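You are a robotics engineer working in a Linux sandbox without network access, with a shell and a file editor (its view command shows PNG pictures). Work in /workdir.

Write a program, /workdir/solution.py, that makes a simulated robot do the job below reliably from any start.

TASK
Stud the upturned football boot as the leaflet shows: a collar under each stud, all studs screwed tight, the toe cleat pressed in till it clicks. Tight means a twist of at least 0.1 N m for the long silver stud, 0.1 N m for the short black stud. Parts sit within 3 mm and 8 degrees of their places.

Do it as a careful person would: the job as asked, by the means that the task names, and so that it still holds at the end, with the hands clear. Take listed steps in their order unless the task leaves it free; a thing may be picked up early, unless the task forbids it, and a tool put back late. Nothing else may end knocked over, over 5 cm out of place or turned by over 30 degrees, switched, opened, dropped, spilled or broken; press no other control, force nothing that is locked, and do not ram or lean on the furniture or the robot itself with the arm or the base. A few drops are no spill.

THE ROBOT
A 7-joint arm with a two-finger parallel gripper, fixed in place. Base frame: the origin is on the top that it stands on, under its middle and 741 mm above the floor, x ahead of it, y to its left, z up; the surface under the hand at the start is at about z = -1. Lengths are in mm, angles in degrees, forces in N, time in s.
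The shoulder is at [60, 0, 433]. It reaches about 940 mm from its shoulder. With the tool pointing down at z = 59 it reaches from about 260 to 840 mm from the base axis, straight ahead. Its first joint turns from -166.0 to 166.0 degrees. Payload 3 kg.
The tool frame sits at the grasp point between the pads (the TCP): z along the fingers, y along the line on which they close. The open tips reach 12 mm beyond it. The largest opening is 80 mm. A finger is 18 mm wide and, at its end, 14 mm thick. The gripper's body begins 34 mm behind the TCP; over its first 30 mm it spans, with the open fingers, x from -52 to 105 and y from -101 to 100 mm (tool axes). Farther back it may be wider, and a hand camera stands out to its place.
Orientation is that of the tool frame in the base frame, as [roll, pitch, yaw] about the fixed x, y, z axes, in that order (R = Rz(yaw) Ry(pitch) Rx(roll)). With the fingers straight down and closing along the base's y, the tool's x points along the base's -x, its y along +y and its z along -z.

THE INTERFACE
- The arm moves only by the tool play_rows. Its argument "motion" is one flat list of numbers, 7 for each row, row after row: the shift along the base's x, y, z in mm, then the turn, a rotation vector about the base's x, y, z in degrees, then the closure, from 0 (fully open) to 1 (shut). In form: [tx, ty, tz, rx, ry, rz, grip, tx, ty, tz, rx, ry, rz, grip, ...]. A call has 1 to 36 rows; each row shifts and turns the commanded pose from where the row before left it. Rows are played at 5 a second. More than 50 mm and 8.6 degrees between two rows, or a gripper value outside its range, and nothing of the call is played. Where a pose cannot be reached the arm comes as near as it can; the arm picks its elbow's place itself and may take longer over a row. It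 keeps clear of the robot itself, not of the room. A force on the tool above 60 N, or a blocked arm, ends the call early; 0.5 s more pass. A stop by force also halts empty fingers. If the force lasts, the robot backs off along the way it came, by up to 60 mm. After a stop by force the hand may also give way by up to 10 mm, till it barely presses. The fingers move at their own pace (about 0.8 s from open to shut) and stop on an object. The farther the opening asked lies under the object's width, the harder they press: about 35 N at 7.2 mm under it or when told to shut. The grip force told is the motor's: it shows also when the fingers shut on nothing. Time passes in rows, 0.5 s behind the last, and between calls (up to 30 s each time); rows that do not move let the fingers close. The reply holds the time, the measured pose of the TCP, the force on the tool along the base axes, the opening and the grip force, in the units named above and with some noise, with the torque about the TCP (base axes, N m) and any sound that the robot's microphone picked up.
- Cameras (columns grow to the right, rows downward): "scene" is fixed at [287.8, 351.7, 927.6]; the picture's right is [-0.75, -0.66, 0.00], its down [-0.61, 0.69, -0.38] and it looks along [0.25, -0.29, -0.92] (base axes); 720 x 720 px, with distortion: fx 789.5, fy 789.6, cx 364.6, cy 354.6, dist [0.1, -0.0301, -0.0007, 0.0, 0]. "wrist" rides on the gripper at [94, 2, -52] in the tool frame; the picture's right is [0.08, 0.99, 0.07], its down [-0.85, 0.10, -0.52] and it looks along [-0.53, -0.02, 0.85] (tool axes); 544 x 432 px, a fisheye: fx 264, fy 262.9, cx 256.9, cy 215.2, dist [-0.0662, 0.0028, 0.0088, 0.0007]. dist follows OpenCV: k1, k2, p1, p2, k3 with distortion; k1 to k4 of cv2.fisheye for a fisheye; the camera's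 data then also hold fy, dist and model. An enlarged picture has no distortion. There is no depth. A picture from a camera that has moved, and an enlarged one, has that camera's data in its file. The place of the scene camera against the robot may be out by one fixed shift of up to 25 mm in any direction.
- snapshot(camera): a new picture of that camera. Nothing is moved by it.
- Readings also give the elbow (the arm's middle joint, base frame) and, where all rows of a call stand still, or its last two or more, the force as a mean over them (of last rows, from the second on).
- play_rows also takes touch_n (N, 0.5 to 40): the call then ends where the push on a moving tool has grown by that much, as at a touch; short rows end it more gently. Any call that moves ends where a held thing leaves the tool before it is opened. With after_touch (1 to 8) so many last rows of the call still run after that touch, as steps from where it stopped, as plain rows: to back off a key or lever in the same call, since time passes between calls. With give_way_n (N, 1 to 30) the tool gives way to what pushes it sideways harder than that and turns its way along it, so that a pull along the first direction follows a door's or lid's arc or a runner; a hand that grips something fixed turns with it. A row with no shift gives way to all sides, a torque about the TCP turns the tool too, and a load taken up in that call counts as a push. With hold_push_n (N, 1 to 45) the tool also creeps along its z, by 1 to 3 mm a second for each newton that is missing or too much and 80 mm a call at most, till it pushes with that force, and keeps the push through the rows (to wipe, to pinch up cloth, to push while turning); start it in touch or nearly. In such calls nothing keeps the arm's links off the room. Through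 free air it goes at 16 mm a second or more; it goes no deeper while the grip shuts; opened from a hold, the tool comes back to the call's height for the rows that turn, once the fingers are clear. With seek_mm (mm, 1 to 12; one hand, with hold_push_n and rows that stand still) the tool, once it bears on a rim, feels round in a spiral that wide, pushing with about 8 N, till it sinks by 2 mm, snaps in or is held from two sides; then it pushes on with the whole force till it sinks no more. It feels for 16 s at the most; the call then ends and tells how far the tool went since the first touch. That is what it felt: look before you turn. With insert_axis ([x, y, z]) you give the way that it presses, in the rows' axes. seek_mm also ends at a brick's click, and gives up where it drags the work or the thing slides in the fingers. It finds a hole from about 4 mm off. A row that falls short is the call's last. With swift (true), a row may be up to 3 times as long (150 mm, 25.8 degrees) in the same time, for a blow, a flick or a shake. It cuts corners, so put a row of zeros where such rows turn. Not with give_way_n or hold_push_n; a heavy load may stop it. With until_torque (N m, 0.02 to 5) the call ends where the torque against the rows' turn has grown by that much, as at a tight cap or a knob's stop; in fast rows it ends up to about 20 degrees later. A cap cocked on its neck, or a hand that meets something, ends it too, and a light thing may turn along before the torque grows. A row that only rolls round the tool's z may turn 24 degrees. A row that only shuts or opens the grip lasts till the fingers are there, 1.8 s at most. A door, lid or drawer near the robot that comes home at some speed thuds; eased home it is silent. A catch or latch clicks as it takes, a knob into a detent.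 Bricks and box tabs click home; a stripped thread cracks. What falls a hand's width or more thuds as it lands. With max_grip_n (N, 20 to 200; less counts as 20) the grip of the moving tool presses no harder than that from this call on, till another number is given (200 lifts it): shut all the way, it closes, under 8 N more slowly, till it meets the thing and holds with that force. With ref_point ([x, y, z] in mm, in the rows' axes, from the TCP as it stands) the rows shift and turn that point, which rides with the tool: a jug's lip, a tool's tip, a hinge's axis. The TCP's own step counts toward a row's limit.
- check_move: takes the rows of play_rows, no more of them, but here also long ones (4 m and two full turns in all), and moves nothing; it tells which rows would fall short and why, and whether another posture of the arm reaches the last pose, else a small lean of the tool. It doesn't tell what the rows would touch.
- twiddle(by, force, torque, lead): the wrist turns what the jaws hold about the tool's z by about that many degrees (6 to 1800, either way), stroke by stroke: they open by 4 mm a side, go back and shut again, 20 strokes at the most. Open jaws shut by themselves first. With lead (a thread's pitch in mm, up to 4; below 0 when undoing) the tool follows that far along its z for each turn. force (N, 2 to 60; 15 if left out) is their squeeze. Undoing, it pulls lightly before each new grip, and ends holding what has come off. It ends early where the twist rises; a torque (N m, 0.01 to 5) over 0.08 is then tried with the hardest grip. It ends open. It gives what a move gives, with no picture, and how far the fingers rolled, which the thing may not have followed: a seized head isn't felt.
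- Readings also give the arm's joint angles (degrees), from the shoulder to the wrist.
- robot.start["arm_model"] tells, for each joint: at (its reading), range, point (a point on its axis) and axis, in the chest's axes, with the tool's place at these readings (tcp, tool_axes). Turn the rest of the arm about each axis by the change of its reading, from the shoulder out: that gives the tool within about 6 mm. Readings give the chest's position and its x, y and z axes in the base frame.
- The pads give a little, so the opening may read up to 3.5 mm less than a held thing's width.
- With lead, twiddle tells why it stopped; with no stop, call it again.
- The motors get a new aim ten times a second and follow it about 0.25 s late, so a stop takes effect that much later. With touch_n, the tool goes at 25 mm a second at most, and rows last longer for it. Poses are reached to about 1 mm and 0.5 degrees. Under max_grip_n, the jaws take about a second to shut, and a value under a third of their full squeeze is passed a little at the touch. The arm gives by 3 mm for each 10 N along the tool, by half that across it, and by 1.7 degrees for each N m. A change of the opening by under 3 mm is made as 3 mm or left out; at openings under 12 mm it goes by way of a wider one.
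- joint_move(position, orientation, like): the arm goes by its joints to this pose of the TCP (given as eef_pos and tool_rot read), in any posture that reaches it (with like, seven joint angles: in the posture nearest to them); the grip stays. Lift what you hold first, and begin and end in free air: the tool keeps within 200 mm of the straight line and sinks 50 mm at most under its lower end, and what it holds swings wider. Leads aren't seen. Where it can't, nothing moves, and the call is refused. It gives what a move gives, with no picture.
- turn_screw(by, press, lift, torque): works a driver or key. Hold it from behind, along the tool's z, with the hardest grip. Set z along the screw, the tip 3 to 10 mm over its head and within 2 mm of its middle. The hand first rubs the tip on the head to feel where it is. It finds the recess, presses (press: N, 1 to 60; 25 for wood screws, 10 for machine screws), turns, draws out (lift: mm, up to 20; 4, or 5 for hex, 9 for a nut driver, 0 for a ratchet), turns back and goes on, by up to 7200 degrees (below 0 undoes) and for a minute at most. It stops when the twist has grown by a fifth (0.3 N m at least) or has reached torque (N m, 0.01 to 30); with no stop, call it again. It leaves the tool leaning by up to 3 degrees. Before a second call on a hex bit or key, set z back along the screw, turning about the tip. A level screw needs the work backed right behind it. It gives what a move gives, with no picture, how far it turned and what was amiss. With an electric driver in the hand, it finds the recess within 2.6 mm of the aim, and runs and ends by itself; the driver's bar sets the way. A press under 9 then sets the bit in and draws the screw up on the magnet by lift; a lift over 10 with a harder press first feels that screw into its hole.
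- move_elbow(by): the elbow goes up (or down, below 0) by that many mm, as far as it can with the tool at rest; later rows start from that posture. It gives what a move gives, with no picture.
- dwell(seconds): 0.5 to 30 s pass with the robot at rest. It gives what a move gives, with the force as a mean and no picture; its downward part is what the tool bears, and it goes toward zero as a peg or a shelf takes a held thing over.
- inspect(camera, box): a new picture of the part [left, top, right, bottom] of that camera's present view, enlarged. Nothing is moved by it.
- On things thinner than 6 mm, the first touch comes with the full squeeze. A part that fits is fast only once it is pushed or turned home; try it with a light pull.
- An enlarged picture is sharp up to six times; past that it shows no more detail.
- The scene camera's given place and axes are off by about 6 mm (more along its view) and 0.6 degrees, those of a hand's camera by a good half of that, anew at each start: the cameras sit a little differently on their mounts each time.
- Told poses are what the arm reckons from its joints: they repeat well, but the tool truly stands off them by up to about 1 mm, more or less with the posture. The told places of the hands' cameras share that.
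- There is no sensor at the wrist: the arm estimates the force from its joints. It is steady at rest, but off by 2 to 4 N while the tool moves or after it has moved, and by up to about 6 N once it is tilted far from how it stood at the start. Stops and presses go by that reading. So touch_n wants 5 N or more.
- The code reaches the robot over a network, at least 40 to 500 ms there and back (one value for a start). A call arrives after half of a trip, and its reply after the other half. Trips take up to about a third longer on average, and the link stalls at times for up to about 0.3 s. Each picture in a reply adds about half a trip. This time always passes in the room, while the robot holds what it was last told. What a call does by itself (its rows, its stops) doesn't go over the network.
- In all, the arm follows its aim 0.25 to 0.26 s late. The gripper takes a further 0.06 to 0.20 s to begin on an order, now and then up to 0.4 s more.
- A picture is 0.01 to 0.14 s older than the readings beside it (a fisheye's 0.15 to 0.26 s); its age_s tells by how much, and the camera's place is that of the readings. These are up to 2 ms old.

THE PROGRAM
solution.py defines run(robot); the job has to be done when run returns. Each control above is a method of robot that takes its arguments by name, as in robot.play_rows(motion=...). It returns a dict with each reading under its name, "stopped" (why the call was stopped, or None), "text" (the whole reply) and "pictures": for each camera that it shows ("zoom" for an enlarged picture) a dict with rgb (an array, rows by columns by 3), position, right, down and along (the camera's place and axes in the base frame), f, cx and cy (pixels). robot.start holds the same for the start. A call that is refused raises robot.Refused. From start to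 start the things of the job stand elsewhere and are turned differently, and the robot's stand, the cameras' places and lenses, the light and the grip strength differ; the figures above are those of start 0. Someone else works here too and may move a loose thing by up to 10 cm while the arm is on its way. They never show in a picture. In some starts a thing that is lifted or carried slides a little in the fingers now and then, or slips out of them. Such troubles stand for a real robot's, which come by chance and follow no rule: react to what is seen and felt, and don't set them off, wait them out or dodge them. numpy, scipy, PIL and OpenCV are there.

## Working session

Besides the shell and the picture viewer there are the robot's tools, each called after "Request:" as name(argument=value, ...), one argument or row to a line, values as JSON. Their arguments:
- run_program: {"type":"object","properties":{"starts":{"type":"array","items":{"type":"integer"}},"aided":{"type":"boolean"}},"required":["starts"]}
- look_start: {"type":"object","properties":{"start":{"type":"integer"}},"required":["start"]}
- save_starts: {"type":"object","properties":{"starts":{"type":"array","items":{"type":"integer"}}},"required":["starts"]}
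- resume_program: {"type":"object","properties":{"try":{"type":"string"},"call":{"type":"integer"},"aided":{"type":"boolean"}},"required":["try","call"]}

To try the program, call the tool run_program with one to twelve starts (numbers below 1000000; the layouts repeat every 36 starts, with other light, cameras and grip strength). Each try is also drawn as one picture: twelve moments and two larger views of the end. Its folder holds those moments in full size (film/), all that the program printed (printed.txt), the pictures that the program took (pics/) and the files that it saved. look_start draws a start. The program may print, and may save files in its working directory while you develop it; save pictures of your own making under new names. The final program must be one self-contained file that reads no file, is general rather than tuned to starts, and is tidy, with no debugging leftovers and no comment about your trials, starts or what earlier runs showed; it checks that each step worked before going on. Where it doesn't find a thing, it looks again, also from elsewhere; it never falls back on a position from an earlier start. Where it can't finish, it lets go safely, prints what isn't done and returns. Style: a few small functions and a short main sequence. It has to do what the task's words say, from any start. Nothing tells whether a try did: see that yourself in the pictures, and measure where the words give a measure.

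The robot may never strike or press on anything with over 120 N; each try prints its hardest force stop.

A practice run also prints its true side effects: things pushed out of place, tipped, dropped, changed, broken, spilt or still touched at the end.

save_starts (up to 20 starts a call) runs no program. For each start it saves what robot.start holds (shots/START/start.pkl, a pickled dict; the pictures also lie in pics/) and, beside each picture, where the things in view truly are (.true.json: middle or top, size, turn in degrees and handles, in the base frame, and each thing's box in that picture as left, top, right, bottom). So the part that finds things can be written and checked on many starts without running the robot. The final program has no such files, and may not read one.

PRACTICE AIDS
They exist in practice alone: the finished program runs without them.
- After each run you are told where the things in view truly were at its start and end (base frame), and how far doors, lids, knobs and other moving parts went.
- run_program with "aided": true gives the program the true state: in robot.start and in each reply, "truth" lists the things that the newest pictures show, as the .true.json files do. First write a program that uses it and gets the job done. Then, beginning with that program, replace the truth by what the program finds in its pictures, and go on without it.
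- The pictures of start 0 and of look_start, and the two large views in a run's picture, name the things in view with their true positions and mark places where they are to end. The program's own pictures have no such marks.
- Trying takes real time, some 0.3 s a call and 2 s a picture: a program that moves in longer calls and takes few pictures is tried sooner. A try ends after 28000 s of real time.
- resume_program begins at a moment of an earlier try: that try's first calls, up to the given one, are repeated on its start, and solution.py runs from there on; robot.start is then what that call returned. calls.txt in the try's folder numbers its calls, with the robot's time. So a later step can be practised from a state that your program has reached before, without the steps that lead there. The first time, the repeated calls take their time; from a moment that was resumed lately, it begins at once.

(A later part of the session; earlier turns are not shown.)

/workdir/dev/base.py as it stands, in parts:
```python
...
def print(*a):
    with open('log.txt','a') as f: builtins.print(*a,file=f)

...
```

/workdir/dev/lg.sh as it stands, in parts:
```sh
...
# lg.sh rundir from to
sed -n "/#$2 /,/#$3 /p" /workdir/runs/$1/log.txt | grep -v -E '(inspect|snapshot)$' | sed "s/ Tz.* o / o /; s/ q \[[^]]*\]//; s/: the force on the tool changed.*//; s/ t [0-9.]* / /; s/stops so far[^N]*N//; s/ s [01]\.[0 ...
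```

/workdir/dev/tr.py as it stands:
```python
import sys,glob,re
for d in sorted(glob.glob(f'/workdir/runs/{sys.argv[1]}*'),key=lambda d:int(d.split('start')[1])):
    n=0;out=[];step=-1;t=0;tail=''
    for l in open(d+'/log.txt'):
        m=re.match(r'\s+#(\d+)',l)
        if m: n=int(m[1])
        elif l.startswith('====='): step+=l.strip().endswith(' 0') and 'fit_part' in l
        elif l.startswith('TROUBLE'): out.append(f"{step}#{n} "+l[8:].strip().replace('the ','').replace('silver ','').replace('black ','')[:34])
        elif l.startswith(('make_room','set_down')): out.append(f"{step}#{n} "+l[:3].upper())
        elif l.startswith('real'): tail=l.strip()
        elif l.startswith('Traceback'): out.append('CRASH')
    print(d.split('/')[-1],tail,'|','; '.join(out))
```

```bash
cd /workdir && ls runs/028_start21 | head -50; sed -n '/#150 /,/#218 /p' runs/028_start21/log.txt | grep -v -E '(inspect|snapshot)$' | sed "s/ Tz.* o / o /; s/: the force on the tool changed.*//; s/ t [0-9.]* / /; s/stops so far[^N]*N//; s/'//g" | cut -c1-330
```

```text
bench51.pkl
calls.txt
f0054_seen.pkl
f0054_seen.png
f0065_held.pkl
f0065_held.png
f0067_site.pkl
f0067_site.png
f0074_done.pkl
f0074_done.png
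f0077_seen.pkl
f0077_seen.png
f0088_held.pkl
f0088_held.png
f0090_site.pkl
f0090_site.png
f0098_done.pkl
f0098_done.png
f0105_seen.pkl
f0105_seen.png
f0119_held.pkl
f0119_held.png
f0121_site.pkl
f0121_site.png
f0132_held.pkl
f0132_held.png
f0134_site.pkl
f0134_site.png
film
film.png
log.txt
pics
printed.txt
solution.py
state01_74.pkl
state02_98.pkl
  #150 play5 {touch_n: 6} [535.0,203.2,138.9] [179.9,0.0,-111.7] F [-0.8,-0.1,1.0] o 24.10 q [15,27,7,132,-8,21,-39]
  #151 play2 {max_grip_n: 20} [534.5,203.5,138.8] [-180.0,0.0,-111.9] F [-3.9,0.3,2.0] o 13.10 q [16,27,7,132,-8,21,-39]
  #152 twid0 {by: 950, lead: 0.8, force: 30, torque: 0.2} [534.3,203.6,136.4] [-179.8,0.0,-162.4] F [0.2,-1.3,0.2] o 22.00 q [25,27,-2,132,1,20,5] fingers rolled: 950.0 strokes: 7
  #153 play5  [534.7,203.3,166.7] [-179.8,0.0,-162.4] F [-0.3,0.1,-1.0] o 22.00 q [25,23,-2,134,1,24,5]
  #154 play10  [535.6,202.7,166.2] [179.9,0.0,-111.6] F [-1.1,-0.6,0.3] o 22.00 q [14,23,8,133,-8,24,-40]
  #155 play5  [535.6,202.8,158.7] [179.9,0.0,-111.8] F [-1.1,0.1,0.8] o 22.00 q [14,24,8,133,-8,23,-39]
  #156 play5 {touch_n: 6} [535.5,203.4,142.2] [179.9,0.0,-111.8] F [-2.0,-0.2,0.6] o 22.00 q [14,27,8,132,-9,21,-39]
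  #157 play4 {touch_n: 6} [535.5,203.3,138.9] [179.9,0.0,-111.8] F [-2.1,0.3,-0.3] o 22.00 q [14,27,7,132,-9,21,-38]
  #158 play2 {max_grip_n: 20} [535.0,203.5,138.8] [179.9,0.0,-111.8] F [-2.3,0.7,-0.3] o 12.90 q [15,27,7,132,-9,21,-38]
  #159 twid0 {by: 950, lead: 0.8, force: 30, torque: 0.2} [534.4,202.9,137.3] [-179.9,0.0,-146.9] F [-1.1,0.0,-0.6] o 20.70 q [21,27,2,133,-3,20,-8] fingers rolled: 785.0 strokes: 7 stopped: the twist at the wrist rose to the torque asked for
  #160 twid0 {by: 60, lead: 0.8, force: 30, torque: 0.2} [534.5,203.3,137.3] [180.0,0.1,152.8] F [-0.3,-1.6,-1.0] o 21.70 q [31,28,-6,132,8,20,44] fingers rolled: 60.0 strokes: 3
  #161 play5  [534.7,203.2,166.9] [180.0,0.1,152.8] F [-0.5,-1.3,-1.7] o 21.70 q [32,23,-8,134,7,24,45]
  #162 play16  [534.9,203.2,167.2] [179.8,0.0,-112.1] F [-2.2,-0.9,0.9] o 21.70 q [11,23,11,133,-10,24,-38]
  #163 play5  [534.7,203.4,158.5] [179.8,0.0,-112.1] F [-0.4,-0.9,2.0] o 21.70 q [11,24,10,133,-11,23,-37]
  #164 play5 {touch_n: 6} [534.7,202.7,142.6] [179.8,0.0,-112.2] F [-0.9,0.0,2.6] o 21.70 q [12,27,10,132,-12,22,-37]
  #165 play5 {touch_n: 6} [534.8,203.0,139.1] [-179.8,0.1,-111.8] F [-1.8,0.4,1.1] o 21.70 q [12,28,9,132,-12,21,-36]
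  #166 play2 {max_grip_n: 20} [534.4,203.5,138.6] [-179.8,0.1,-111.8] F [-2.9,0.4,0.8] o 14.60 q [12,28,9,132,-12,21,-36]
  #167 twid0 {by: 950, lead: 0.8, force: 30, torque: 0.2} [534.4,203.2,138.8] [-179.9,0.1,-95.7] F [-1.3,-0.7,-0.1] o 23.80 q [8,28,13,132,-17,21,-49] fingers rolled: 32.0 strokes: 2 stopped: the twist at the wrist rose to the torque asked for
  #168 twid0 {by: 60, lead: 0.8, force: 30, torque: 0.2} [534.5,203.0,138.5] [179.8,0.1,-154.8] F [-2.2,-1.1,0.8] o 21.70 q [18,27,4,133,-5,20,2] fingers rolled: 60.0 strokes: 3
  #169 play5  [534.2,203.4,169.0] [179.8,0.1,-154.8] F [-1.9,-1.4,-0.8] o 21.70 q [17,23,5,134,-4,24,1]
  #170 play9  [535.2,202.9,168.5] [179.9,0.0,-111.9] F [-0.3,0.2,-0.2] o 21.70 q [8,23,13,133,-12,25,-36]
  #171 play5  [535.0,203.0,158.5] [179.9,0.0,-112.1] F [-0.8,-0.4,-0.1] o 21.70 q [9,25,12,133,-13,24,-36]
  #172 play5 {touch_n: 6} [535.6,202.5,142.4] [-179.7,0.0,-111.7] F [-1.2,-0.9,-0.2] o 21.70 q [10,27,11,132,-15,21,-35]
  #173 play4 {touch_n: 6} [534.6,203.5,138.5] [-179.8,0.0,-111.7] F [-0.8,0.2,0.1] o 21.70 q [10,28,11,132,-15,21,-34]
  #174 play2 {max_grip_n: 20} [534.6,203.4,138.5] [-179.8,0.0,-111.6] F [-0.8,0.0,0.4] o 14.20 q [10,28,11,132,-15,21,-34]
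  #175 twid0 {by: 950, lead: 0.8, force: 30, torque: 0.2} [534.2,203.9,138.8] [180.0,-0.1,-100.5] F [-0.4,-1.4,-0.3] o 23.00 q [7,28,14,132,-18,22,-44] fingers rolled: 43.0 strokes: 2 stopped: the twist at the wrist rose to the torque asked for
  #176 twid0 {by: 60, lead: 0.8, force: 30, torque: 0.2} [534.2,203.4,138.6] [-180.0,0.2,-160.2] F [-0.2,0.2,-0.1] o 21.90 q [20,27,2,133,-3,20,6] fingers rolled: 60.0 strokes: 1
  #177 play5  [533.8,203.9,168.5] [-180.0,0.2,-160.2] F [-0.7,0.6,0.3] o 21.90 q [20,22,3,134,-3,24,6]
  #178 play4  [535.3,202.9,168.2] [-179.7,0.0,-172.0] F [0.0,0.8,-0.6] o 21.90 q [22,23,1,133,-1,24,16]
  #179 play5  [535.1,203.3,158.1] [-179.7,0.0,-171.8] F [-0.7,0.1,1.4] o 21.90 q [22,24,1,133,-1,23,16]
  #180 play5 {touch_n: 6} [535.1,203.5,142.1] [-179.7,0.0,-171.8] F [0.2,0.5,-0.3] o 21.90 q [23,27,0,133,-1,21,16]
  #181 play4 {touch_n: 6} [534.9,204.1,138.0] [179.8,-0.2,-171.7] F [0.1,0.1,-0.7] o 21.90 q [22,27,1,132,-1,20,15]
  #182 play2 {max_grip_n: 20} [534.9,203.7,138.1] [179.9,-0.2,-171.6] F [0.3,-0.7,-0.6] o 14.10 q [22,27,1,132,-1,21,15]
  #183 twid0 {by: 950, lead: 0.8, force: 30, torque: 0.2} [534.0,203.3,138.5] [179.9,0.0,-104.3] F [-1.1,-0.1,-1.9] o 23.00 q [7,28,14,132,-18,22,-40] fingers rolled: 161.0 strokes: 6 stopped: the twist at the wrist rose to the torque asked for
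  #184 twid0 {by: 60, lead: 0.8, force: 30, torque: 0.2} [533.9,203.3,138.5] [179.9,-0.1,-163.9] F [-1.1,-0.3,-0.2] o 21.90 q [20,27,3,133,-4,20,10] fingers rolled: 60.0 strokes: 1
  #185 play5  [534.0,203.4,168.4] [179.9,-0.1,-163.9] F [-1.5,-0.6,-1.7] o 21.90 q [19,23,4,134,-3,24,9]
  #186 play18  [535.3,202.7,168.5] [179.8,-0.1,-51.7] F [-1.7,0.0,-1.1] o 21.90 q [-4,25,25,132,-24,26,-88]
  #187 play5  [534.9,203.7,158.6] [179.9,-0.1,-51.9] F [-1.6,-1.6,-1.1] o 21.90 q [-3,27,24,132,-25,25,-87]
  #188 play5 {touch_n: 6} [535.4,203.8,142.0] [179.8,-0.1,-51.9] F [-0.5,0.7,-0.9] o 21.90 q [-2,29,22,131,-27,24,-86]
  #189 play4 {touch_n: 6} [535.5,203.4,138.1] [-179.7,0.2,-51.9] F [-2.2,0.2,-0.8] o 21.90 q [-2,30,22,131,-27,23,-86]
  #190 play2 {max_grip_n: 20} [535.0,203.0,137.7] [180.0,0.1,-51.8] F [-2.7,-2.4,-0.9] o 13.90 q [-2,30,22,131,-27,23,-86]
  #191 twid0 {by: 950, lead: 0.8, force: 30, torque: 0.2} [534.0,203.3,137.3] [179.9,-0.4,13.1] F [-0.5,-0.7,0.1] o 22.60 q [-15,34,34,130,-43,27,-140] fingers rolled: 101.0 strokes: 5 stopped: the twist at the wrist rose to the torque asked for
  #192 twid0 {by: 60, lead: 0.8, force: 30, torque: 0.2} [534.1,203.6,137.3] [-179.8,-0.4,-46.4] F [0.2,-0.4,-1.0] o 21.90 q [-4,30,23,131,-31,23,-88] fingers rolled: 60.0 strokes: 1
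  #193 play5  [533.4,203.7,166.8] [-179.8,-0.4,-46.4] F [-1.1,-1.2,-0.2] o 21.90 q [-7,26,27,133,-28,26,-91]
TROUBLE the silver stud does not come tight
===== screw_in silver stud [-90, 20, 0] 1
  #194 play22  [462.0,155.5,245.4] [179.9,0.2,-159.0] F [-0.6,-1.4,0.1] o 21.90 q [-6,0,27,151,0,29,0]
  #195 play3  [462.0,155.5,245.4] [179.9,0.2,-158.9] F [-0.6,-1.6,0.2] o 21.90 q [-6,0,27,151,0,29,0]
relocate <boot [460.24 155.6  115.6 ] yaw -134.8 tilt 0.0 s 0.9451 sc 0.68> [ 1.59 -0.43  0.  ]
  #198 play9  [534.3,202.6,245.1] [179.9,-0.2,-111.9] F [-2.5,-0.5,1.0] o 21.90 q [-9,14,32,134,-13,35,-36]
  #199 play7  [533.7,202.9,158.7] [-179.8,0.2,-111.5] F [-1.0,0.3,1.2] o 21.90 q [-3,26,23,133,-25,25,-27]
  #200 play5 {touch_n: 6} [533.7,203.0,142.8] [-179.8,0.2,-111.5] F [-0.6,-0.2,1.5] o 21.90 q [-2,29,22,132,-27,23,-26]
  #201 play5 {touch_n: 6} [534.1,202.6,139.1] [-179.8,-0.2,-111.9] F [-0.7,0.6,1.0] o 21.90 q [-1,29,21,132,-27,23,-25]
  #202 play2 {max_grip_n: 20} [534.1,202.6,139.2] [-179.8,-0.2,-111.7] F [-0.8,0.4,1.2] o 13.50 q [-1,29,21,132,-27,23,-26]
  #203 twid0 {by: 950, lead: 0.8, force: 30, torque: 0.2} [534.3,203.7,138.8] [180.0,-0.8,-111.4] F [-0.8,-0.7,0.1] o 21.70 q [12,28,9,132,-13,22,-36] fingers rolled: 532.0 strokes: 10 stopped: the twist at the wrist rose to the torque asked for
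  #204 twid0 {by: 60, lead: 0.8, force: 30, torque: 0.2} [534.2,203.7,138.5] [-179.3,-0.3,-170.9] F [-1.2,-0.5,0.1] o 21.90 q [24,27,0,132,-1,21,15] fingers rolled: 60.0 strokes: 1
  #205 play5  [534.1,203.5,168.7] [-179.3,-0.3,-170.9] F [0.1,0.6,-1.0] o 21.90 q [24,23,0,133,-1,24,15]
  #206 play11  [534.7,203.0,168.5] [-179.8,-0.1,-112.0] F [-0.4,-0.2,-0.3] o 21.90 q [11,23,11,133,-11,24,-37]
  #207 play5  [534.5,202.6,158.9] [-179.8,-0.1,-112.2] F [-1.9,-1.0,0.3] o 21.90 q [11,24,11,133,-12,23,-36]
  #208 play5 {touch_n: 6} [534.6,202.8,142.5] [179.7,-0.2,-111.6] F [-1.5,-1.5,0.2] o 21.90 q [11,27,10,132,-13,22,-36]
  #209 play5 {touch_n: 6} [534.5,202.5,138.6] [179.8,-0.2,-111.7] F [-2.3,-2.2,-0.2] o 21.90 q [11,28,10,132,-13,21,-36]
  #210 play2 {max_grip_n: 20} [534.0,202.7,138.4] [-179.8,-0.2,-111.5] F [-2.4,-1.8,0.2] o 13.10 q [12,28,10,132,-13,21,-36]
  #211 twid0 {by: 950, lead: 0.8, force: 30, torque: 0.2} [534.5,201.3,138.5] [180.0,-0.7,54.7] F [-1.1,0.3,0.8] o 21.90 q [61,33,-33,130,43,27,118] fingers rolled: 730.0 strokes: 9
  #212 play5  [534.4,201.6,168.1] [180.0,-0.7,54.7] F [-0.7,0.5,-0.3] o 21.90 q [69,31,-42,131,43,31,118]
  #213 play26  [535.4,200.6,168.6] [-179.8,-0.4,35.6] F [-1.2,1.5,0.0] o 21.90 q [100,78,-78,127,88,73,119] out of reach, approached as far as the arm can: row 6 (row 6: joint 7 at its end (1 is at the shoulder); short by 0.0 mm and 7.0 degrees)
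TROUBLE a pose is out of reach
TROUBLE a pose is out of reach
===== fit_part silver stud [-90, 20, 0] 2
  #214 play34  [534.5,201.6,244.9] [-179.8,-0.4,36.0] F [-1.4,-0.7,0.6] o 21.90 q [103,89,-92,128,88,91,119] out of reach, approached as far as the arm can: row 6 (row 6: joint 7 at its end (1 is at the shoulder); short by 3.0 mm and 7.0 degrees)
TROUBLE a pose is out of reach
===== fit_part silver stud [-90, 20, 0] 3
  #215 play31  [534.4,201.6,246.0] [-179.7,-0.5,36.0] F [-1.2,0.8,0.1] o 21.90 q [102,96,-95,128,93,98,119] out of reach, approached as far as the arm can: row 3 (row 3: joint 2, 7 at its end (1 is at the shoulder); short by 2.0 mm and 7.0 degrees)
TROUBLE a pose is out of reach
===== fit_part silver stud [-90, 20, 0] 4
  #216 play31  [534.4,201.5,245.9] [-179.8,-0.4,36.0] F [-1.0,0.9,0.1] o 21.90 q [102,97,-95,128,93,98,119] out of reach, approached as far as the arm can: row 3 (row 3: joint 2, 7 at its end (1 is at the shoulder); short by 3.0 mm and 7.0 degrees)
TROUBLE a pose is out of reach
===== fit_part silver stud [-90, 20, 0] 5
  #217 play31  [534.4,201.5,245.9] [-179.8,-0.4,36.0] F [-1.2,0.9,0.2] o 21.90 q [102,97,-95,128,93,98,119] out of reach, approached as far as the arm can: row 3 (row 3: joint 2, 7 at its end (1 is at the shoulder); short by 3.0 mm and 7.0 degrees)
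TROUBLE a pose is out of reach
===== fit_part silver stud [-90, 20, 0] 6
  #218 play31  [534.4,201.5,245.9] [-179.8,-0.4,36.0] F [-1.0,0.7,0.2] o 21.90 q [102,97,-95,128,93,98,119] out of reach, approached as far as the arm can: row 3 (row 3: joint 2, 7 at its end (1 is at the shoulder); short by 3.0 mm and 7.0 degrees)
```

```bash
cd /workdir && cat > dev/tw.py <<'E'
import sys,re,glob
for d in sorted(sum((glob.glob(f'runs/{r}_*') for r in sys.argv[1:]),[])):
    try: L=open(d+'/log.txt').read().split('\n')
    except: continue
    out=[]
    for l in L:
        if l.startswith('===== screw_in') and l.endswith(' 0'): out.append('|')
        m=re.search(r"twid0 \{'by': (\d+).*rolled: ([\d.]+) strokes: (\d+)(.*)",l)
        if m: out.append(f"{'~' if m[1]=='60' else ''}{float(m[2]):.0f}/{m[3]}{'T' if 'rose to the torque' in m[4] else ('?'+m[4][:60] if m[4].strip() else '')}")
    print(d[5:],' '.join(out))
E
python3 dev/tw.py 026 027 028; cat runs/028_start21/printed.txt | tail -30
```

```text
028_start11 | 950/7 950/7 312/4T ~2/2T | 950/7 950/7 389/5T ~1/2T | 950/7 950/7 374/5T ~2/2T | 950/7 950/7 321/4T ~0/2T | 950/7 950/7 322/4T ~2/2T | 950/7 950/7 322/4T ~2/2T
028_start12 | 950/7 950/7 466/5T ~2/2T | 950/7 950/7 441/5T ~2/2T | 950/7 950/7 425/5T ~2/2T | 950/7 950/7 477/5T ~2/2T | 950/7 950/7 425/5T ~2/2T | 950/7 950/7 425/5T ~2/2T
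028_start17 | 950/7 862/7T ~2/2T | 950/7 862/7T ~1/2T | 950/7 862/7T ~41/2T | 950/7 913/8T ~2/2T | 950/7 862/7T ~2/2T | 950/7 862/7T ~2/2T
028_start20 | 950/7 950/7 31/2T ~2/2T | 950/7 950/7 22/2T ~2/2T | 950/7 950/7 42/2T ~2/2T | 950/7 950/7 65/3T ~1/2T | 950/7 950/7 22/2T ~2/2T | 950/7 950/7 22/2T ~2/2T
028_start21 | 950/7 785/7T ~60/3 32/2T ~60/3 43/2T ~60/1 161/6T ~60/1 101/5T ~60/1 532/10T ~60/1 730/9
028_start22 | 950/7 950/7 502/5T ~2/2T | 950/7 950/7 476/5T ~1/2T | 950/7 950/7 492/5T ~2/2T | 950/7 950/7 456/5T ~2/2T | 950/7 950/7 492/5T ~2/2T | 950/7 950/7 466/5T ~2/2T
028_start29 | 950/7 950/7 554/6T ~2/2T | 950/7 950/7 579/6T ~2/2T | 950/7 950/7 554/6T ~2/2T | 950/7 950/7 554/6T ~2/2T | 950/7 950/7 579/6T ~1/2T | 950/7 950/7 554/6T ~2/2T
028_start3 | 950/7 950/7 322/4T ~2/2T | 950/7 950/7 296/4T ~2/2T | 950/7 950/7 286/4T ~2/2T | 950/7 950/7 312/4T ~60/1 278/10T ~60/1 332/10 950/6 658/8 475/12 243/6T ~60/1 417/10 299/9 301/10 | 2/2T ~60/1 720/9
028_start31 | 950/7 950/7 399/5T ~2/2T | 950/7 950/7 424/5T ~2/2T | 950/7 950/7 424/5T ~2/2T | 950/7 950/7 424/5T ~2/2T | 950/7 950/7 424/5T ~2/2T | 950/7 950/7 399/5T ~2/2T
028_start33 | 950/7 785/7T ~2/2T | 950/7 785/7T ~2/2T | 950/7 776/7T ~2/2T | 950/7 816/7T ~2/2T | 950/7 801/7T ~2/2T | 950/7 827/7T ~2/2T
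028_start7 | 950/7 862/7T ~2/2T | 950/7 852/7T ~2/2T
028_start9 | 950/7 836/7T ~2/2T | 950/7 836/7T ~2/2T
Not fitted: 2 x silver stud, 4 x orange collar, 4 x black stud, 1 x cleat (a pose is out of reach).
```

```bash
cd /workdir && grep -h -o "heard:.*" runs/*/log.txt | sed 's/[0-9.]*//g' | cut -c1-60 | sort | uniq -c; grep -n twiddle runs/028_start21/calls.txt | head -20; grep -E "twid" runs/028_start21/log.txt | sed 's/.*F \[/F [/' | cut -c1-200; ls runs | tr '\n' ' '
```

```text
      1 heard: pop
      6 heard: snap
      2 heard: snap stopped in row : the force on the tool changed b
      1 heard: snap', 'stopped in row : it sank and bears again, or 
      1 heard: thud
      1 heard: thud stopped in row : the held thing left the tool
152:152 420.6 s twiddle
159:159 488.9 s twiddle
160:160 504.8 s twiddle
167:167 531.7 s twiddle
168:168 547.5 s twiddle
175:175 573.1 s twiddle
176:176 580.0 s twiddle
183:183 634.2 s twiddle
184:184 641.0 s twiddle
191:191 688.2 s twiddle
192:192 695.5 s twiddle
203:203 788.5 s twiddle
204:204 795.8 s twiddle
211:211 873.8 s twiddle
F [0.2,-1.3,0.2] Tz 0.18 o 22.00 q [25,27,-2,132,1,20,5] fingers rolled: 950.0 strokes: 7
F [-1.1,0.0,-0.6] Tz 0.24 o 20.70 q [21,27,2,133,-3,20,-8] fingers rolled: 785.0 strokes: 7 stopped: the twist at the wrist rose to the torque asked for
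F [-0.3,-1.6,-1.0] Tz 0.17 o 21.70 q [31,28,-6,132,8,20,44] fingers rolled: 60.0 strokes: 3
F [-1.3,-0.7,-0.1] Tz 0.22 o 23.80 q [8,28,13,132,-17,21,-49] fingers rolled: 32.0 strokes: 2 stopped: the twist at the wrist rose to the torque asked for
F [-2.2,-1.1,0.8] Tz 0.15 o 21.70 q [18,27,4,133,-5,20,2] fingers rolled: 60.0 strokes: 3
F [-0.4,-1.4,-0.3] Tz 0.13 o 23.00 q [7,28,14,132,-18,22,-44] fingers rolled: 43.0 strokes: 2 stopped: the twist at the wrist rose to the torque asked for
F [-0.2,0.2,-0.1] Tz 0.20 o 21.90 q [20,27,2,133,-3,20,6] fingers rolled: 60.0 strokes: 1
F [-1.1,-0.1,-1.9] Tz 0.21 o 23.00 q [7,28,14,132,-18,22,-40] fingers rolled: 161.0 strokes: 6 stopped: the twist at the wrist rose to the torque asked for
F [-1.1,-0.3,-0.2] Tz 0.23 o 21.90 q [20,27,3,133,-4,20,10] fingers rolled: 60.0 strokes: 1
F [-0.5,-0.7,0.1] Tz 0.02 o 22.60 q [-15,34,34,130,-43,27,-140] fingers rolled: 101.0 strokes: 5 stopped: the twist at the wrist rose to the torque asked for
F [0.2,-0.4,-1.0] Tz 0.12 o 21.90 q [-4,30,23,131,-31,23,-88] fingers rolled: 60.0 strokes: 1
F [-0.8,-0.7,0.1] Tz 0.13 o 21.70 q [12,28,9,132,-13,22,-36] fingers rolled: 532.0 strokes: 10 stopped: the twist at the wrist rose to the torque asked for
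F [-1.2,-0.5,0.1] Tz 0.14 o 21.90 q [24,27,0,132,-1,21,15] fingers rolled: 60.0 strokes: 1
F [-1.1,0.3,0.8] Tz 0.19 o 21.90 q [61,33,-33,130,43,27,118] fingers rolled: 730.0 strokes: 9
003_start0 006_start0 006_start6 007_start0 008_start0 009_start0 010_start0 011_start0 012_start0 013_start0 013_start17 013_start20 013_start21 013_start28 013_start3 013_start33 013_start7 014_start0 015_start0 015_start24 015_start29 015_start8 016_start24 017_start0 017_start29 018_start29 019_start0 019_start17 019_start22 019_start29 019_start3 019_start33 019_start7 019_start8 020_start0 020_start17 020_start20 020_start22 020_start3 020_start33 020_start7 020_start9 021_start9 022_start9 023_start9 024_start9 025_start9 027_start9 028_start11 028_start12 028_start17 028_start20 028_start21 028_start22 028_start29 028_start3 028_start31 028_start33 028_start7 028_start9 
```

```bash
cd /workdir && sed -n '/#425 /,/#475 /p' runs/028_start3/log.txt | grep -v -E '(inspect|snapshot)$' | sed "s/: the force on the tool changed.*//;  s/stops so far[^N]*N//; s/'//g" | cut -c1-280
```

```text
  #425 play5  t 1203.80 [575.7,251.4,156.3] [179.8,0.0,-109.0] F [-1.0,-0.1,1.5] Tz 0.05 o 23.40 q [10,32,15,121,-16,29,-34]
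  #426 play5 {touch_n: 6} t 1205.50 [575.3,251.9,140.1] [179.8,-0.1,-109.0] F [-1.2,0.1,0.9] Tz 0.08 o 23.40 q [11,34,14,120,-16,28,-34]
  #427 play4 {touch_n: 6} t 1206.90 [575.1,251.5,136.7] [179.8,0.0,-109.0] F [-0.7,0.4,1.9] Tz 0.02 o 23.40 q [11,34,14,120,-16,27,-34]
  #428 play2 {max_grip_n: 20} t 1208.40 [576.2,251.3,136.7] [-179.7,0.1,-109.1] F [1.5,0.3,0.9] Tz -0.03 o 13.50 q [12,34,13,120,-17,27,-33]
  #429 twid0 {by: 950, lead: 0.8, force: 30, torque: 0.2} t 1233.90 [576.5,251.5,136.3] [-179.8,0.4,-167.6] F [-0.3,0.8,0.6] Tz -0.15 o 22.10 q [23,33,2,121,-4,26,16] fingers rolled: 286.0 strokes: 4 stopped: the twist at the wrist rose to the torque asked for
  #430 twid0 {by: 60, lead: 0.8, force: 30, torque: 0.2} t 1245.30 [576.6,251.6,136.2] [-179.9,0.4,-171.5] F [0.0,-0.8,-0.1] Tz -0.19 o 22.60 q [24,33,2,121,-3,26,19] fingers rolled: 2.0 strokes: 2 stopped: the twist at the wrist rose to the torque asked for
  #431 play5  t 1247.00 [576.0,251.4,165.8] [-179.9,0.4,-171.5] F [0.2,0.7,-2.1] Tz -0.30 o 22.60 q [24,29,2,122,-2,29,19]
misplacement <black stud [576.07 251.47 121.02] yaw 103.2 tilt 0.0 s 0.9777 sc 0.84> 0.43
===== fit_part black stud [76, 26.70, 0] 0
plan <black stud [771.8 196.7  16.8] yaw 33.5 tilt 0.0 s 0.9777 sc 0.84> heading -150.00 pitch 0.00 slant 0.00 room 24.75
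  #433 play11  t 1250.90 [771.4,196.1,195.1] [179.8,-0.2,-151.6] F [-2.0,1.1,-0.3] Tz -0.07 o 22.60 q [12,50,5,77,-4,53,-11]
  #434 play8  t 1253.20 [771.1,196.2,59.6] [180.0,0.1,-151.7] F [-0.6,1.1,0.3] Tz 0.02 o 22.60 q [13,66,4,70,-5,44,-10]
seen <black stud [772.89 196.34  16.8 ] yaw 40.9 tilt 0.0 s 0.9777 sc 0.81> [228.48 -21.05 -94.5 ]
  #436 play1  t 1255.60 [772.9,195.8,51.9] [180.0,0.1,-151.7] F [-1.1,0.9,0.2] Tz 0.03 o 22.60 q [13,68,4,68,-5,44,-11]
  #437 play6 {touch_n: 6} t 1257.50 [772.7,196.1,34.0] [180.0,0.1,-151.7] F [-1.3,-0.1,1.0] Tz 0.01 o 22.60 q [13,71,4,66,-5,44,-11]
  #438 play5 {touch_n: 6} t 1259.10 [772.9,196.2,29.5] [180.0,0.1,-152.2] F [-0.7,-0.4,1.2] Tz 0.08 o 22.60 q [13,71,4,65,-5,44,-10]
  #439 play2 {max_grip_n: 20} t 1260.60 [772.9,196.2,29.5] [180.0,0.1,-152.2] F [-0.8,-0.4,1.4] Tz 0.03 o 13.80 q [13,71,4,65,-5,44,-10]
  #440 play5  t 1262.20 [772.3,196.1,59.8] [180.0,0.1,-152.2] F [-0.6,0.6,-1.2] Tz -0.18 o 13.80 q [13,67,4,69,-5,44,-10]
placing -150.00 -0.10 0.00
  #441 play14  t 1266.10 [520.7,217.0,195.4] [180.0,0.3,-151.9] F [0.5,2.0,-1.2] Tz -0.12 o 13.80 q [18,18,7,136,-5,26,1]
  #442 play6  t 1268.00 [520.9,216.8,154.5] [-180.0,0.0,-151.9] F [-1.0,1.1,1.0] Tz 0.08 o 13.80 q [18,24,6,134,-7,22,2]
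  #443 play6 {touch_n: 6} t 1269.80 [520.9,217.0,136.6] [-180.0,0.0,-151.9] F [-2.3,0.4,1.7] Tz -0.03 o 13.80 q [19,27,5,134,-7,20,2]
  #444 play12 {touch_n: 6} t 1272.30 [521.4,217.5,132.1] [-180.0,0.0,-151.9] F [-2.0,0.6,0.5] Tz 0.02 o 13.80 q [19,28,5,133,-7,19,2] stopped in row 9
  #445 play2  t 1273.30 [521.4,217.5,132.1] [-180.0,0.0,-151.9] F [-2.1,0.7,0.5] Tz 0.01 o 13.80 q [19,28,5,133,-7,19,2]
gauge <black stud [521.37 217.57 120.  ] yaw 60.0 tilt 1.4 s 0.9777 sc 0.71> in hand [-0.01  0.08 12.1 ] was [-0.03  0.13 12.7 ] slant -1.42 -0.10
  #447 play12  t 1277.10 [624.9,247.4,159.4] [-180.0,0.0,-151.9] F [-0.7,0.1,0.6] Tz -0.02 o 13.80 q [18,36,6,112,-6,33,0]
sight <blue collar [625.01 247.07 113.1 ] yaw 88.3 tilt 0.0 s 0.9777 sc 0.88> [-0.32 -0.63  0.  ] slid 0.18 0.60
  #449 play1  t 1278.40 [624.5,246.5,157.5] [179.9,1.4,-151.9] F [-1.1,0.4,0.8] Tz -0.07 o 13.80 q [18,35,6,113,-6,31,0]
  #450 play2  t 1279.50 [625.0,246.7,144.3] [179.9,1.4,-151.9] F [0.2,0.1,1.1] Tz 0.02 o 13.80 q [18,37,6,112,-7,30,0]
  #451 play1  t 1280.30 [625.0,246.8,142.0] [179.9,1.4,-151.9] F [0.3,0.0,1.1] Tz 0.07 o 13.80 q [18,37,6,112,-7,30,0]
  #452 play20 {touch_n: 6} t 1282.00 [625.0,246.9,138.1] [179.9,1.4,-151.9] F [-0.2,-0.1,0.8] Tz 0.06 o 13.80 q [18,38,6,112,-7,29,0] stopped in row 5
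offer black stud 0 before [-0.17  0.14 16.8 ] after [-0.22  0.05 12.9 ] sunk 1.86
  #453 play13 {ref_point: [0.22012917261940856, 0.23189299623595616, -12.098372712686555]} t 1285.30 [625.0,247.0,137.9] [179.9,1.6,163.5] F [-3.4,-1.5,6.0] Tz 0.09 o 13.80 q [28,38,-4,112,3,29,38]
  #454 play5  t 1287.00 [625.0,247.0,137.9] [179.9,1.5,163.5] F [-1.0,-0.1,-1.0] Tz 0.08 o 13.80 q [28,38,-4,112,3,29,38]
catch 1.80 0.00
  #455 play2 {max_grip_n: 20} t 1288.70 [624.9,246.7,139.8] [179.9,1.5,163.5] F [-2.0,1.0,0.4] Tz -0.09 o 22.60 q [28,38,-4,112,3,29,38]
  #456 play5  t 1290.40 [624.7,247.3,169.9] [179.9,1.5,163.5] F [-0.8,0.7,0.3] Tz -0.25 o 22.60 q [28,34,-4,113,3,32,39]
===== screw_in black stud [76, 26.70, 0] 0
  #457 play15  t 1294.10 [624.7,247.2,169.4] [-179.6,-0.3,-111.6] F [-1.4,-0.6,-0.4] Tz -0.07 o 22.60 q [11,35,13,112,-14,35,-36]
  #458 play5  t 1295.70 [624.8,247.1,156.2] [-179.9,-0.3,-111.4] F [-1.3,0.7,-1.0] Tz -0.06 o 22.60 q [11,37,12,111,-14,34,-36]
  #459 play5 {touch_n: 6} t 1297.40 [625.1,246.8,140.3] [-179.9,-0.3,-111.4] F [-0.4,0.8,2.0] Tz 0.05 o 22.60 q [12,39,12,111,-14,32,-36]
  #460 play5 {touch_n: 6} t 1299.20 [624.6,247.2,136.3] [-179.9,0.2,-111.4] F [-1.2,0.0,1.4] Tz -0.11 o 22.60 q [12,39,12,111,-14,32,-36]
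  #461 play2 {max_grip_n: 20} t 1301.20 [624.9,247.0,136.3] [-179.9,0.2,-111.4] F [-1.0,-0.1,0.9] Tz -0.10 o 15.30 q [11,39,12,111,-14,32,-36]
  #462 twid0 {by: 950, lead: 0.8, force: 30, torque: 0.2} t 1361.60 [624.9,246.7,133.7] [179.8,-0.3,-162.6] F [-1.0,0.2,1.1] Tz -0.17 o 25.50 q [19,39,4,110,-4,31,9] fingers rolled: 950.0 strokes: 7
  #463 play5  t 1363.30 [624.8,247.3,164.2] [179.8,-0.3,-162.6] F [-0.4,-1.0,0.4] Tz -0.17 o 25.50 q [19,35,4,112,-4,34,9]
  #464 play10  t 1366.00 [624.6,247.0,163.7] [-179.7,-0.1,-110.9] F [-2.7,-0.5,-0.1] Tz -0.10 o 25.50 q [10,36,14,112,-15,34,-36]
  #465 play5  t 1367.60 [624.5,246.9,156.2] [-179.7,-0.1,-111.1] F [-0.9,0.8,1.0] Tz 0.11 o 25.50 q [10,37,14,111,-15,34,-35]
  #466 play5 {touch_n: 6} t 1369.30 [624.8,247.4,140.8] [-179.7,0.2,-111.4] F [-0.8,1.0,1.8] Tz 0.13 o 25.50 q [10,39,13,111,-16,32,-35]
  #467 play5 {touch_n: 6} t 1371.00 [624.7,247.2,136.1] [-179.8,0.2,-111.4] F [-0.4,0.6,0.7] Tz 0.00 o 25.50 q [10,39,13,111,-16,32,-34]
  #468 play2 {max_grip_n: 20} t 1372.60 [624.9,247.0,136.3] [-179.8,0.2,-111.4] F [0.0,0.9,0.8] Tz -0.01 o 13.80 q [10,39,13,111,-16,32,-34]
  #469 twid0 {by: 950, lead: 0.8, force: 30, torque: 0.2} t 1432.80 [624.9,246.8,134.8] [179.9,0.1,-162.3] F [-0.9,1.3,0.9] Tz -0.13 o 22.60 q [19,38,4,111,-5,31,9] fingers rolled: 950.0 strokes: 7
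  #470 play5  t 1434.40 [624.8,246.8,164.5] [179.9,0.1,-162.3] F [-1.3,0.6,-0.5] Tz -0.22 o 22.60 q [19,35,5,112,-5,34,9]
  #471 play10  t 1437.10 [625.1,246.9,164.1] [179.7,-0.2,-110.9] F [-0.9,-0.3,2.3] Tz -0.04 o 22.60 q [9,36,15,111,-15,35,-36]
  #472 play5  t 1438.80 [625.0,247.0,156.4] [179.7,-0.2,-111.0] F [-1.2,-1.0,2.4] Tz 0.06 o 22.60 q [9,37,14,111,-15,34,-35]
  #473 play5 {touch_n: 6} t 1440.40 [625.3,246.7,140.6] [-180.0,0.1,-111.4] F [-1.1,-0.3,1.4] Tz 0.08 o 22.60 q [10,39,14,111,-16,32,-35]
  #474 play5 {touch_n: 6} t 1442.10 [624.6,246.7,136.6] [179.9,0.1,-111.4] F [-1.1,-0.2,1.1] Tz 0.10 o 22.60 q [10,39,14,110,-16,32,-35]
  #475 play2 {max_grip_n: 20} t 1443.50 [624.4,246.8,136.7] [-180.0,0.2,-111.4] F [-1.1,0.2,0.9] Tz 0.09 o 13.50 q [10,39,14,111,-16,32,-35]
```

```bash
cd /workdir && python3 dev/tw.py 009 010 011 012 013 014 015 016 017 018 019 020 021 022 023 024 025 | cut -c1-400; grep -n "twid" runs/028_start3/log.txt | sed -n '15,40p' | sed 's/{.*}//' | cut -c1-220
```

```text
009_start0 
010_start0 
011_start0 
012_start0 
013_start0 
013_start17 
013_start20 
013_start21 
013_start28 
013_start3 
013_start33 
013_start7 
014_start0 
015_start0 
015_start24 
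015_start29 
015_start8 
016_start24 
017_start0 
017_start29 
018_start29 
019_start0 900/6 775/7T 900/6 724/7T 900/7 766/7T 900/6 758/7T 900/6 758/7T 900/6 806/7T 2/2T
019_start17 900/6 854/7T
019_start22 
019_start29 900/6 900/6 646/6T
019_start3 900/6 900/6 322/4T
019_start33 900/6 849/7T 900/6 830/7T 900/6 826/7T 900/7 791/7T 900/6 826/7T
019_start7 
019_start8 
020_start0 950/7 672/6T 950/7 735/7T 950/7 734/7T 950/7 682/6T 950/7 734/7T 950/7 734/7T
020_start17 950/7 862/7T 950/7 862/7T 950/7 862/7T 950/7 913/8T 950/7 883/7T 950/7 862/7T
020_start20 
020_start22 950/7 950/7 502/5T
020_start3 
020_start33 950/7 785/7T 950/7 785/7T
020_start7 
020_start9 950/7 862/7T
587:  #476 twid0  t 1469.50 [625.2,246.6,135.5] [-179.9,-0.1,148.0] F [-0.7,0.0,1.0] Tz -0.12 o 22.10 q [29,38,-6,111,7,31,51] fingers rolled: 312.0 strokes: 4 stopped: the twist at the wrist rose to the torque asked for
588:  #477 twid0  t 1476.80 [624.9,246.0,135.7] [-179.9,-0.1,88.0] F [0.1,1.2,0.9] Tz -0.27 o 22.10 q [41,40,-17,110,20,33,102] fingers rolled: 60.0 strokes: 1
595:  #484 twid0  t 1559.80 [624.2,246.9,136.4] [-180.0,0.8,19.8] F [-1.3,-0.8,-0.5] Tz -0.18 o 24.40 q [-12,47,37,108,-42,41,-150] fingers rolled: 278.0 strokes: 10 stopped: the twist at the wrist rose to the torque ask
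596:  #485 twid0  t 1566.60 [624.3,247.0,136.2] [179.4,0.6,-39.9] F [-1.1,0.5,0.6] Tz -0.13 o 22.40 q [-3,43,27,109,-31,36,-97] fingers rolled: 60.0 strokes: 1
603:  #492 twid0  t 1653.10 [624.3,246.4,135.8] [179.4,-0.4,-98.5] F [-0.9,-0.1,1.3] Tz -0.09 o 24.20 q [6,40,17,110,-20,34,-45] fingers rolled: 332.0 strokes: 10
610:  #499 twid0  t 1723.50 [624.5,246.1,136.6] [-179.7,-0.8,81.3] F [-0.9,1.6,0.7] Tz -0.19 o 23.40 q [41,40,-17,110,22,33,108] fingers rolled: 950.0 strokes: 6
628:  #513 twid0  t 1807.90 [624.5,246.7,136.4] [-180.0,0.4,134.2] F [-0.5,0.2,-0.3] Tz -0.19 o 23.10 q [35,39,-11,111,13,31,61] fingers rolled: 658.0 strokes: 8
635:  #520 twid0  t 1897.00 [624.6,246.7,135.6] [179.9,-0.1,-50.6] F [-1.1,1.0,1.4] Tz -0.17 o 23.10 q [0,42,24,110,-28,34,-88] fingers rolled: 475.0 strokes: 12
642:  #527 twid0  t 1943.90 [624.0,247.2,135.8] [179.9,-0.4,-176.1] F [-1.0,-0.4,-0.8] Tz -0.08 o 22.40 q [22,38,1,111,-1,31,20] fingers rolled: 243.0 strokes: 6 stopped: the twist at the wrist rose to the torque asked f
643:  #528 twid0  t 1950.70 [624.5,247.4,135.9] [-179.8,-0.2,124.0] F [-0.2,-0.7,0.0] Tz -0.03 o 22.40 q [34,39,-10,110,12,32,71] fingers rolled: 60.0 strokes: 1
650:  #535 twid0  t 2023.60 [624.7,246.6,135.7] [-180.0,-0.5,-115.8] F [-0.3,0.9,0.6] Tz -0.12 o 22.10 q [11,39,12,110,-15,32,-31] fingers rolled: 417.0 strokes: 10
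657:  #542 twid0  t 2095.10 [625.2,247.3,136.0] [179.8,0.2,-116.1] F [-0.8,0.1,0.1] Tz -0.15 o 23.10 q [10,39,14,110,-16,32,-30] fingers rolled: 299.0 strokes: 9
664:  #549 twid0  t 2168.00 [624.5,246.6,136.2] [179.9,0.8,-176.7] F [0.4,-1.2,0.4] Tz -0.05 o 23.10 q [22,38,1,112,-2,30,22] fingers rolled: 301.0 strokes: 10
819:  #670 twid0  t 2371.20 [625.8,246.7,136.7] [-180.0,0.2,-123.3] F [0.0,0.7,0.5] Tz -0.07 o 22.60 q [39,40,-16,110,19,32,-46] fingers rolled: 2.0 strokes: 2 stopped: the twist at the wrist rose to the torque asked for
820:  #671 twid0  t 2377.90 [626.1,246.3,136.2] [179.8,0.1,177.0] F [-0.2,-0.8,1.2] Tz -0.16 o 22.40 q [40,40,-16,110,20,32,14] fingers rolled: 60.0 strokes: 1
827:  #678 twid0  t 2455.40 [625.9,247.0,137.0] [-179.6,0.4,54.1] F [-1.4,0.2,1.1] Tz -0.23 o 22.40 q [65,51,-43,107,50,44,119] fingers rolled: 720.0 strokes: 9
```

```bash
cd /workdir && python3 dev/tr.py 028 | grep "start7 " | fold -w 200; grep -n "out of reach" runs/028_start7/log.txt | grep play | sed "s/ F .* o / o /; s/out of reach, approached as far as the arm can//" | cut -c1-260 | head -30; grep -c check_move runs/028_start7/log.txt
```

```text
028_start7 real 8183.04 cpu 2579.91 | 1#78 MAK; 2#131 SET; 3#188 MAK; 3#200 SET; 3#223 stud is not where it was; 3#266 a pose is out of reach; 3#277 stud is not where it was; 3#318 a pose is out of re
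ach; 3#336 there is no room to take stud; 3#378 SET; 3#395 stud is not where it was; 3#440 a pose is out of reach; 3#483 a pose is out of reach; 7#646 MAK; 7#663 MAK; 7#677 MAK; 7#694 MAK; 7#708 MAK; 
7#726 MAK; 7#731 orange collar is not where it was; 7#739 MAK; 7#754 MAK; 7#768 there is no room to take orange co; 7#786 MAK; 7#813 SET; 7#846 SET; 7#875 SET; 7#907 SET; 7#936 SET; 7#969 SET; 7#978 n
o good hold on orange collar is f; 7#1006 SET; 7#1055 SET; 7#1118 SET; 7#1176 SET; 7#1250 SET; 7#1312 SET; 7#1387 SET; 7#1396 no good hold on orange collar is f; 7#1462 SET; 7#1542 SET; 7#1620 SET; 7#
1700 SET; 7#1783 SET; 7#1863 SET; 7#1942 SET; 7#1951 no good hold on orange collar is f; 7#2016 SET; 7#2094 SET; 7#2163 SET; 7#2236 SET; 7#2313 SET; 7#2383 SET; 7#2454 SET; 7#2463 no good hold on oran
ge collar is f; 7#2531 SET; 7#2604 SET; 7#2681 SET; 7#2779 SET; 7#2879 SET; 7#3002 SET; 7#3121 SET; 7#3130 no good hold on orange collar is f; 7#3253 SET; 7#3371 SET; 7#3469 SET; 7#3575 SET; 7#3678 a 
pose is out of reach; 7#3679 a pose is out of reach; 7#3680 a pose is out of reach
318:  #266 play16  t 924.60 [-182.4,253.1,329.7] [-180.0,-25.0,-46.3] o 26.20 q [42,74,103,139,-51,103,50] : row 13 (row 13: the arm would meet the robot's body; short by 10.0 mm and 1.0 degrees)
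378:  #318 play15  t 1294.00 [-117.3,362.6,330.1] [-179.8,0.1,-154.1] o 26.20 q [142,-18,-27,152,-12,44,99] : row 6 (row 6: the arm would meet the robot's body; short by 11.0 mm and 1.0 degrees)
518:  #440 play16  t 2005.50 [-181.6,253.4,329.9] [-179.9,-25.1,-46.4] o 25.90 q [42,74,103,139,-51,103,49] : row 13 (row 13: the arm would meet the robot's body; short by 10.0 mm and 1.0 degrees)
564:  #483 play15  t 2358.50 [-117.0,363.0,330.4] [179.9,0.2,-153.9] o 25.90 q [142,-18,-27,152,-12,44,99] : row 6 (row 6: the arm would meet the robot's body; short by 11.0 mm and 1.0 degrees)
4013:  #3678 play34  t 5317.20 [221.1,311.8,184.5] [179.8,20.0,119.2] o 32.20 q [150,24,-73,156,18,32,120] : row 2 (row 2: the arm would meet the robot's body; short by 11.0 mm and 0.0 degrees)
4016:  #3679 play25  t 5318.50 [222.0,311.6,216.3] [179.8,20.0,119.2] o 32.20 q [164,25,-88,157,17,38,119] : row 3 (row 3: joint 1, 7 at its end (1 is at the shoulder); short by 18.0 mm and 0.0 degrees)
4019:  #3680 play24  t 5319.50 [222.1,312.7,217.4] [179.8,20.0,119.2] o 32.20 q [164,25,-88,156,17,38,119] : row 2 (row 2: joint 1, 7 at its end (1 is at the shoulder); short by 21.0 mm and 0.0 degrees)
4021:  #3681 play26  t 5320.60 [222.2,312.7,217.4] [179.8,20.0,119.2] o 32.20 q [164,25,-88,156,17,38,119] : row 2 (row 2: joint 1, 7 at its end (1 is at the shoulder); short by 27.0 mm and 0.0 degrees)
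4022:  #3682 play26  t 5321.70 [222.9,312.6,218.2] [179.8,20.0,119.2] o 32.20 q [164,25,-88,156,17,39,119] : row 2 (row 2: joint 1, 7 at its end (1 is at the shoulder); short by 27.0 mm and 0.0 degrees)
4023:  #3683 play26  t 5322.80 [223.5,313.3,218.2] [179.8,20.0,119.2] o 32.20 q [164,25,-88,156,17,39,119] : row 2 (row 2: joint 1, 7 at its end (1 is at the shoulder); short by 27.0 mm and 0.0 degrees)
4024:  #3684 play26  t 5323.90 [223.1,313.3,219.2] [179.8,20.0,119.2] o 32.20 q [164,25,-89,156,17,39,118] : row 2 (row 2: joint 1, 7 at its end (1 is at the shoulder); short by 27.0 mm and 0.0 degrees)
4025:  #3685 play26  t 5325.00 [223.8,314.3,220.1] [179.8,20.0,119.2] o 32.20 q [164,25,-89,156,17,39,118] : row 2 (row 2: joint 1, 7 at its end (1 is at the shoulder); short by 27.0 mm and 0.0 degrees)
2277
```

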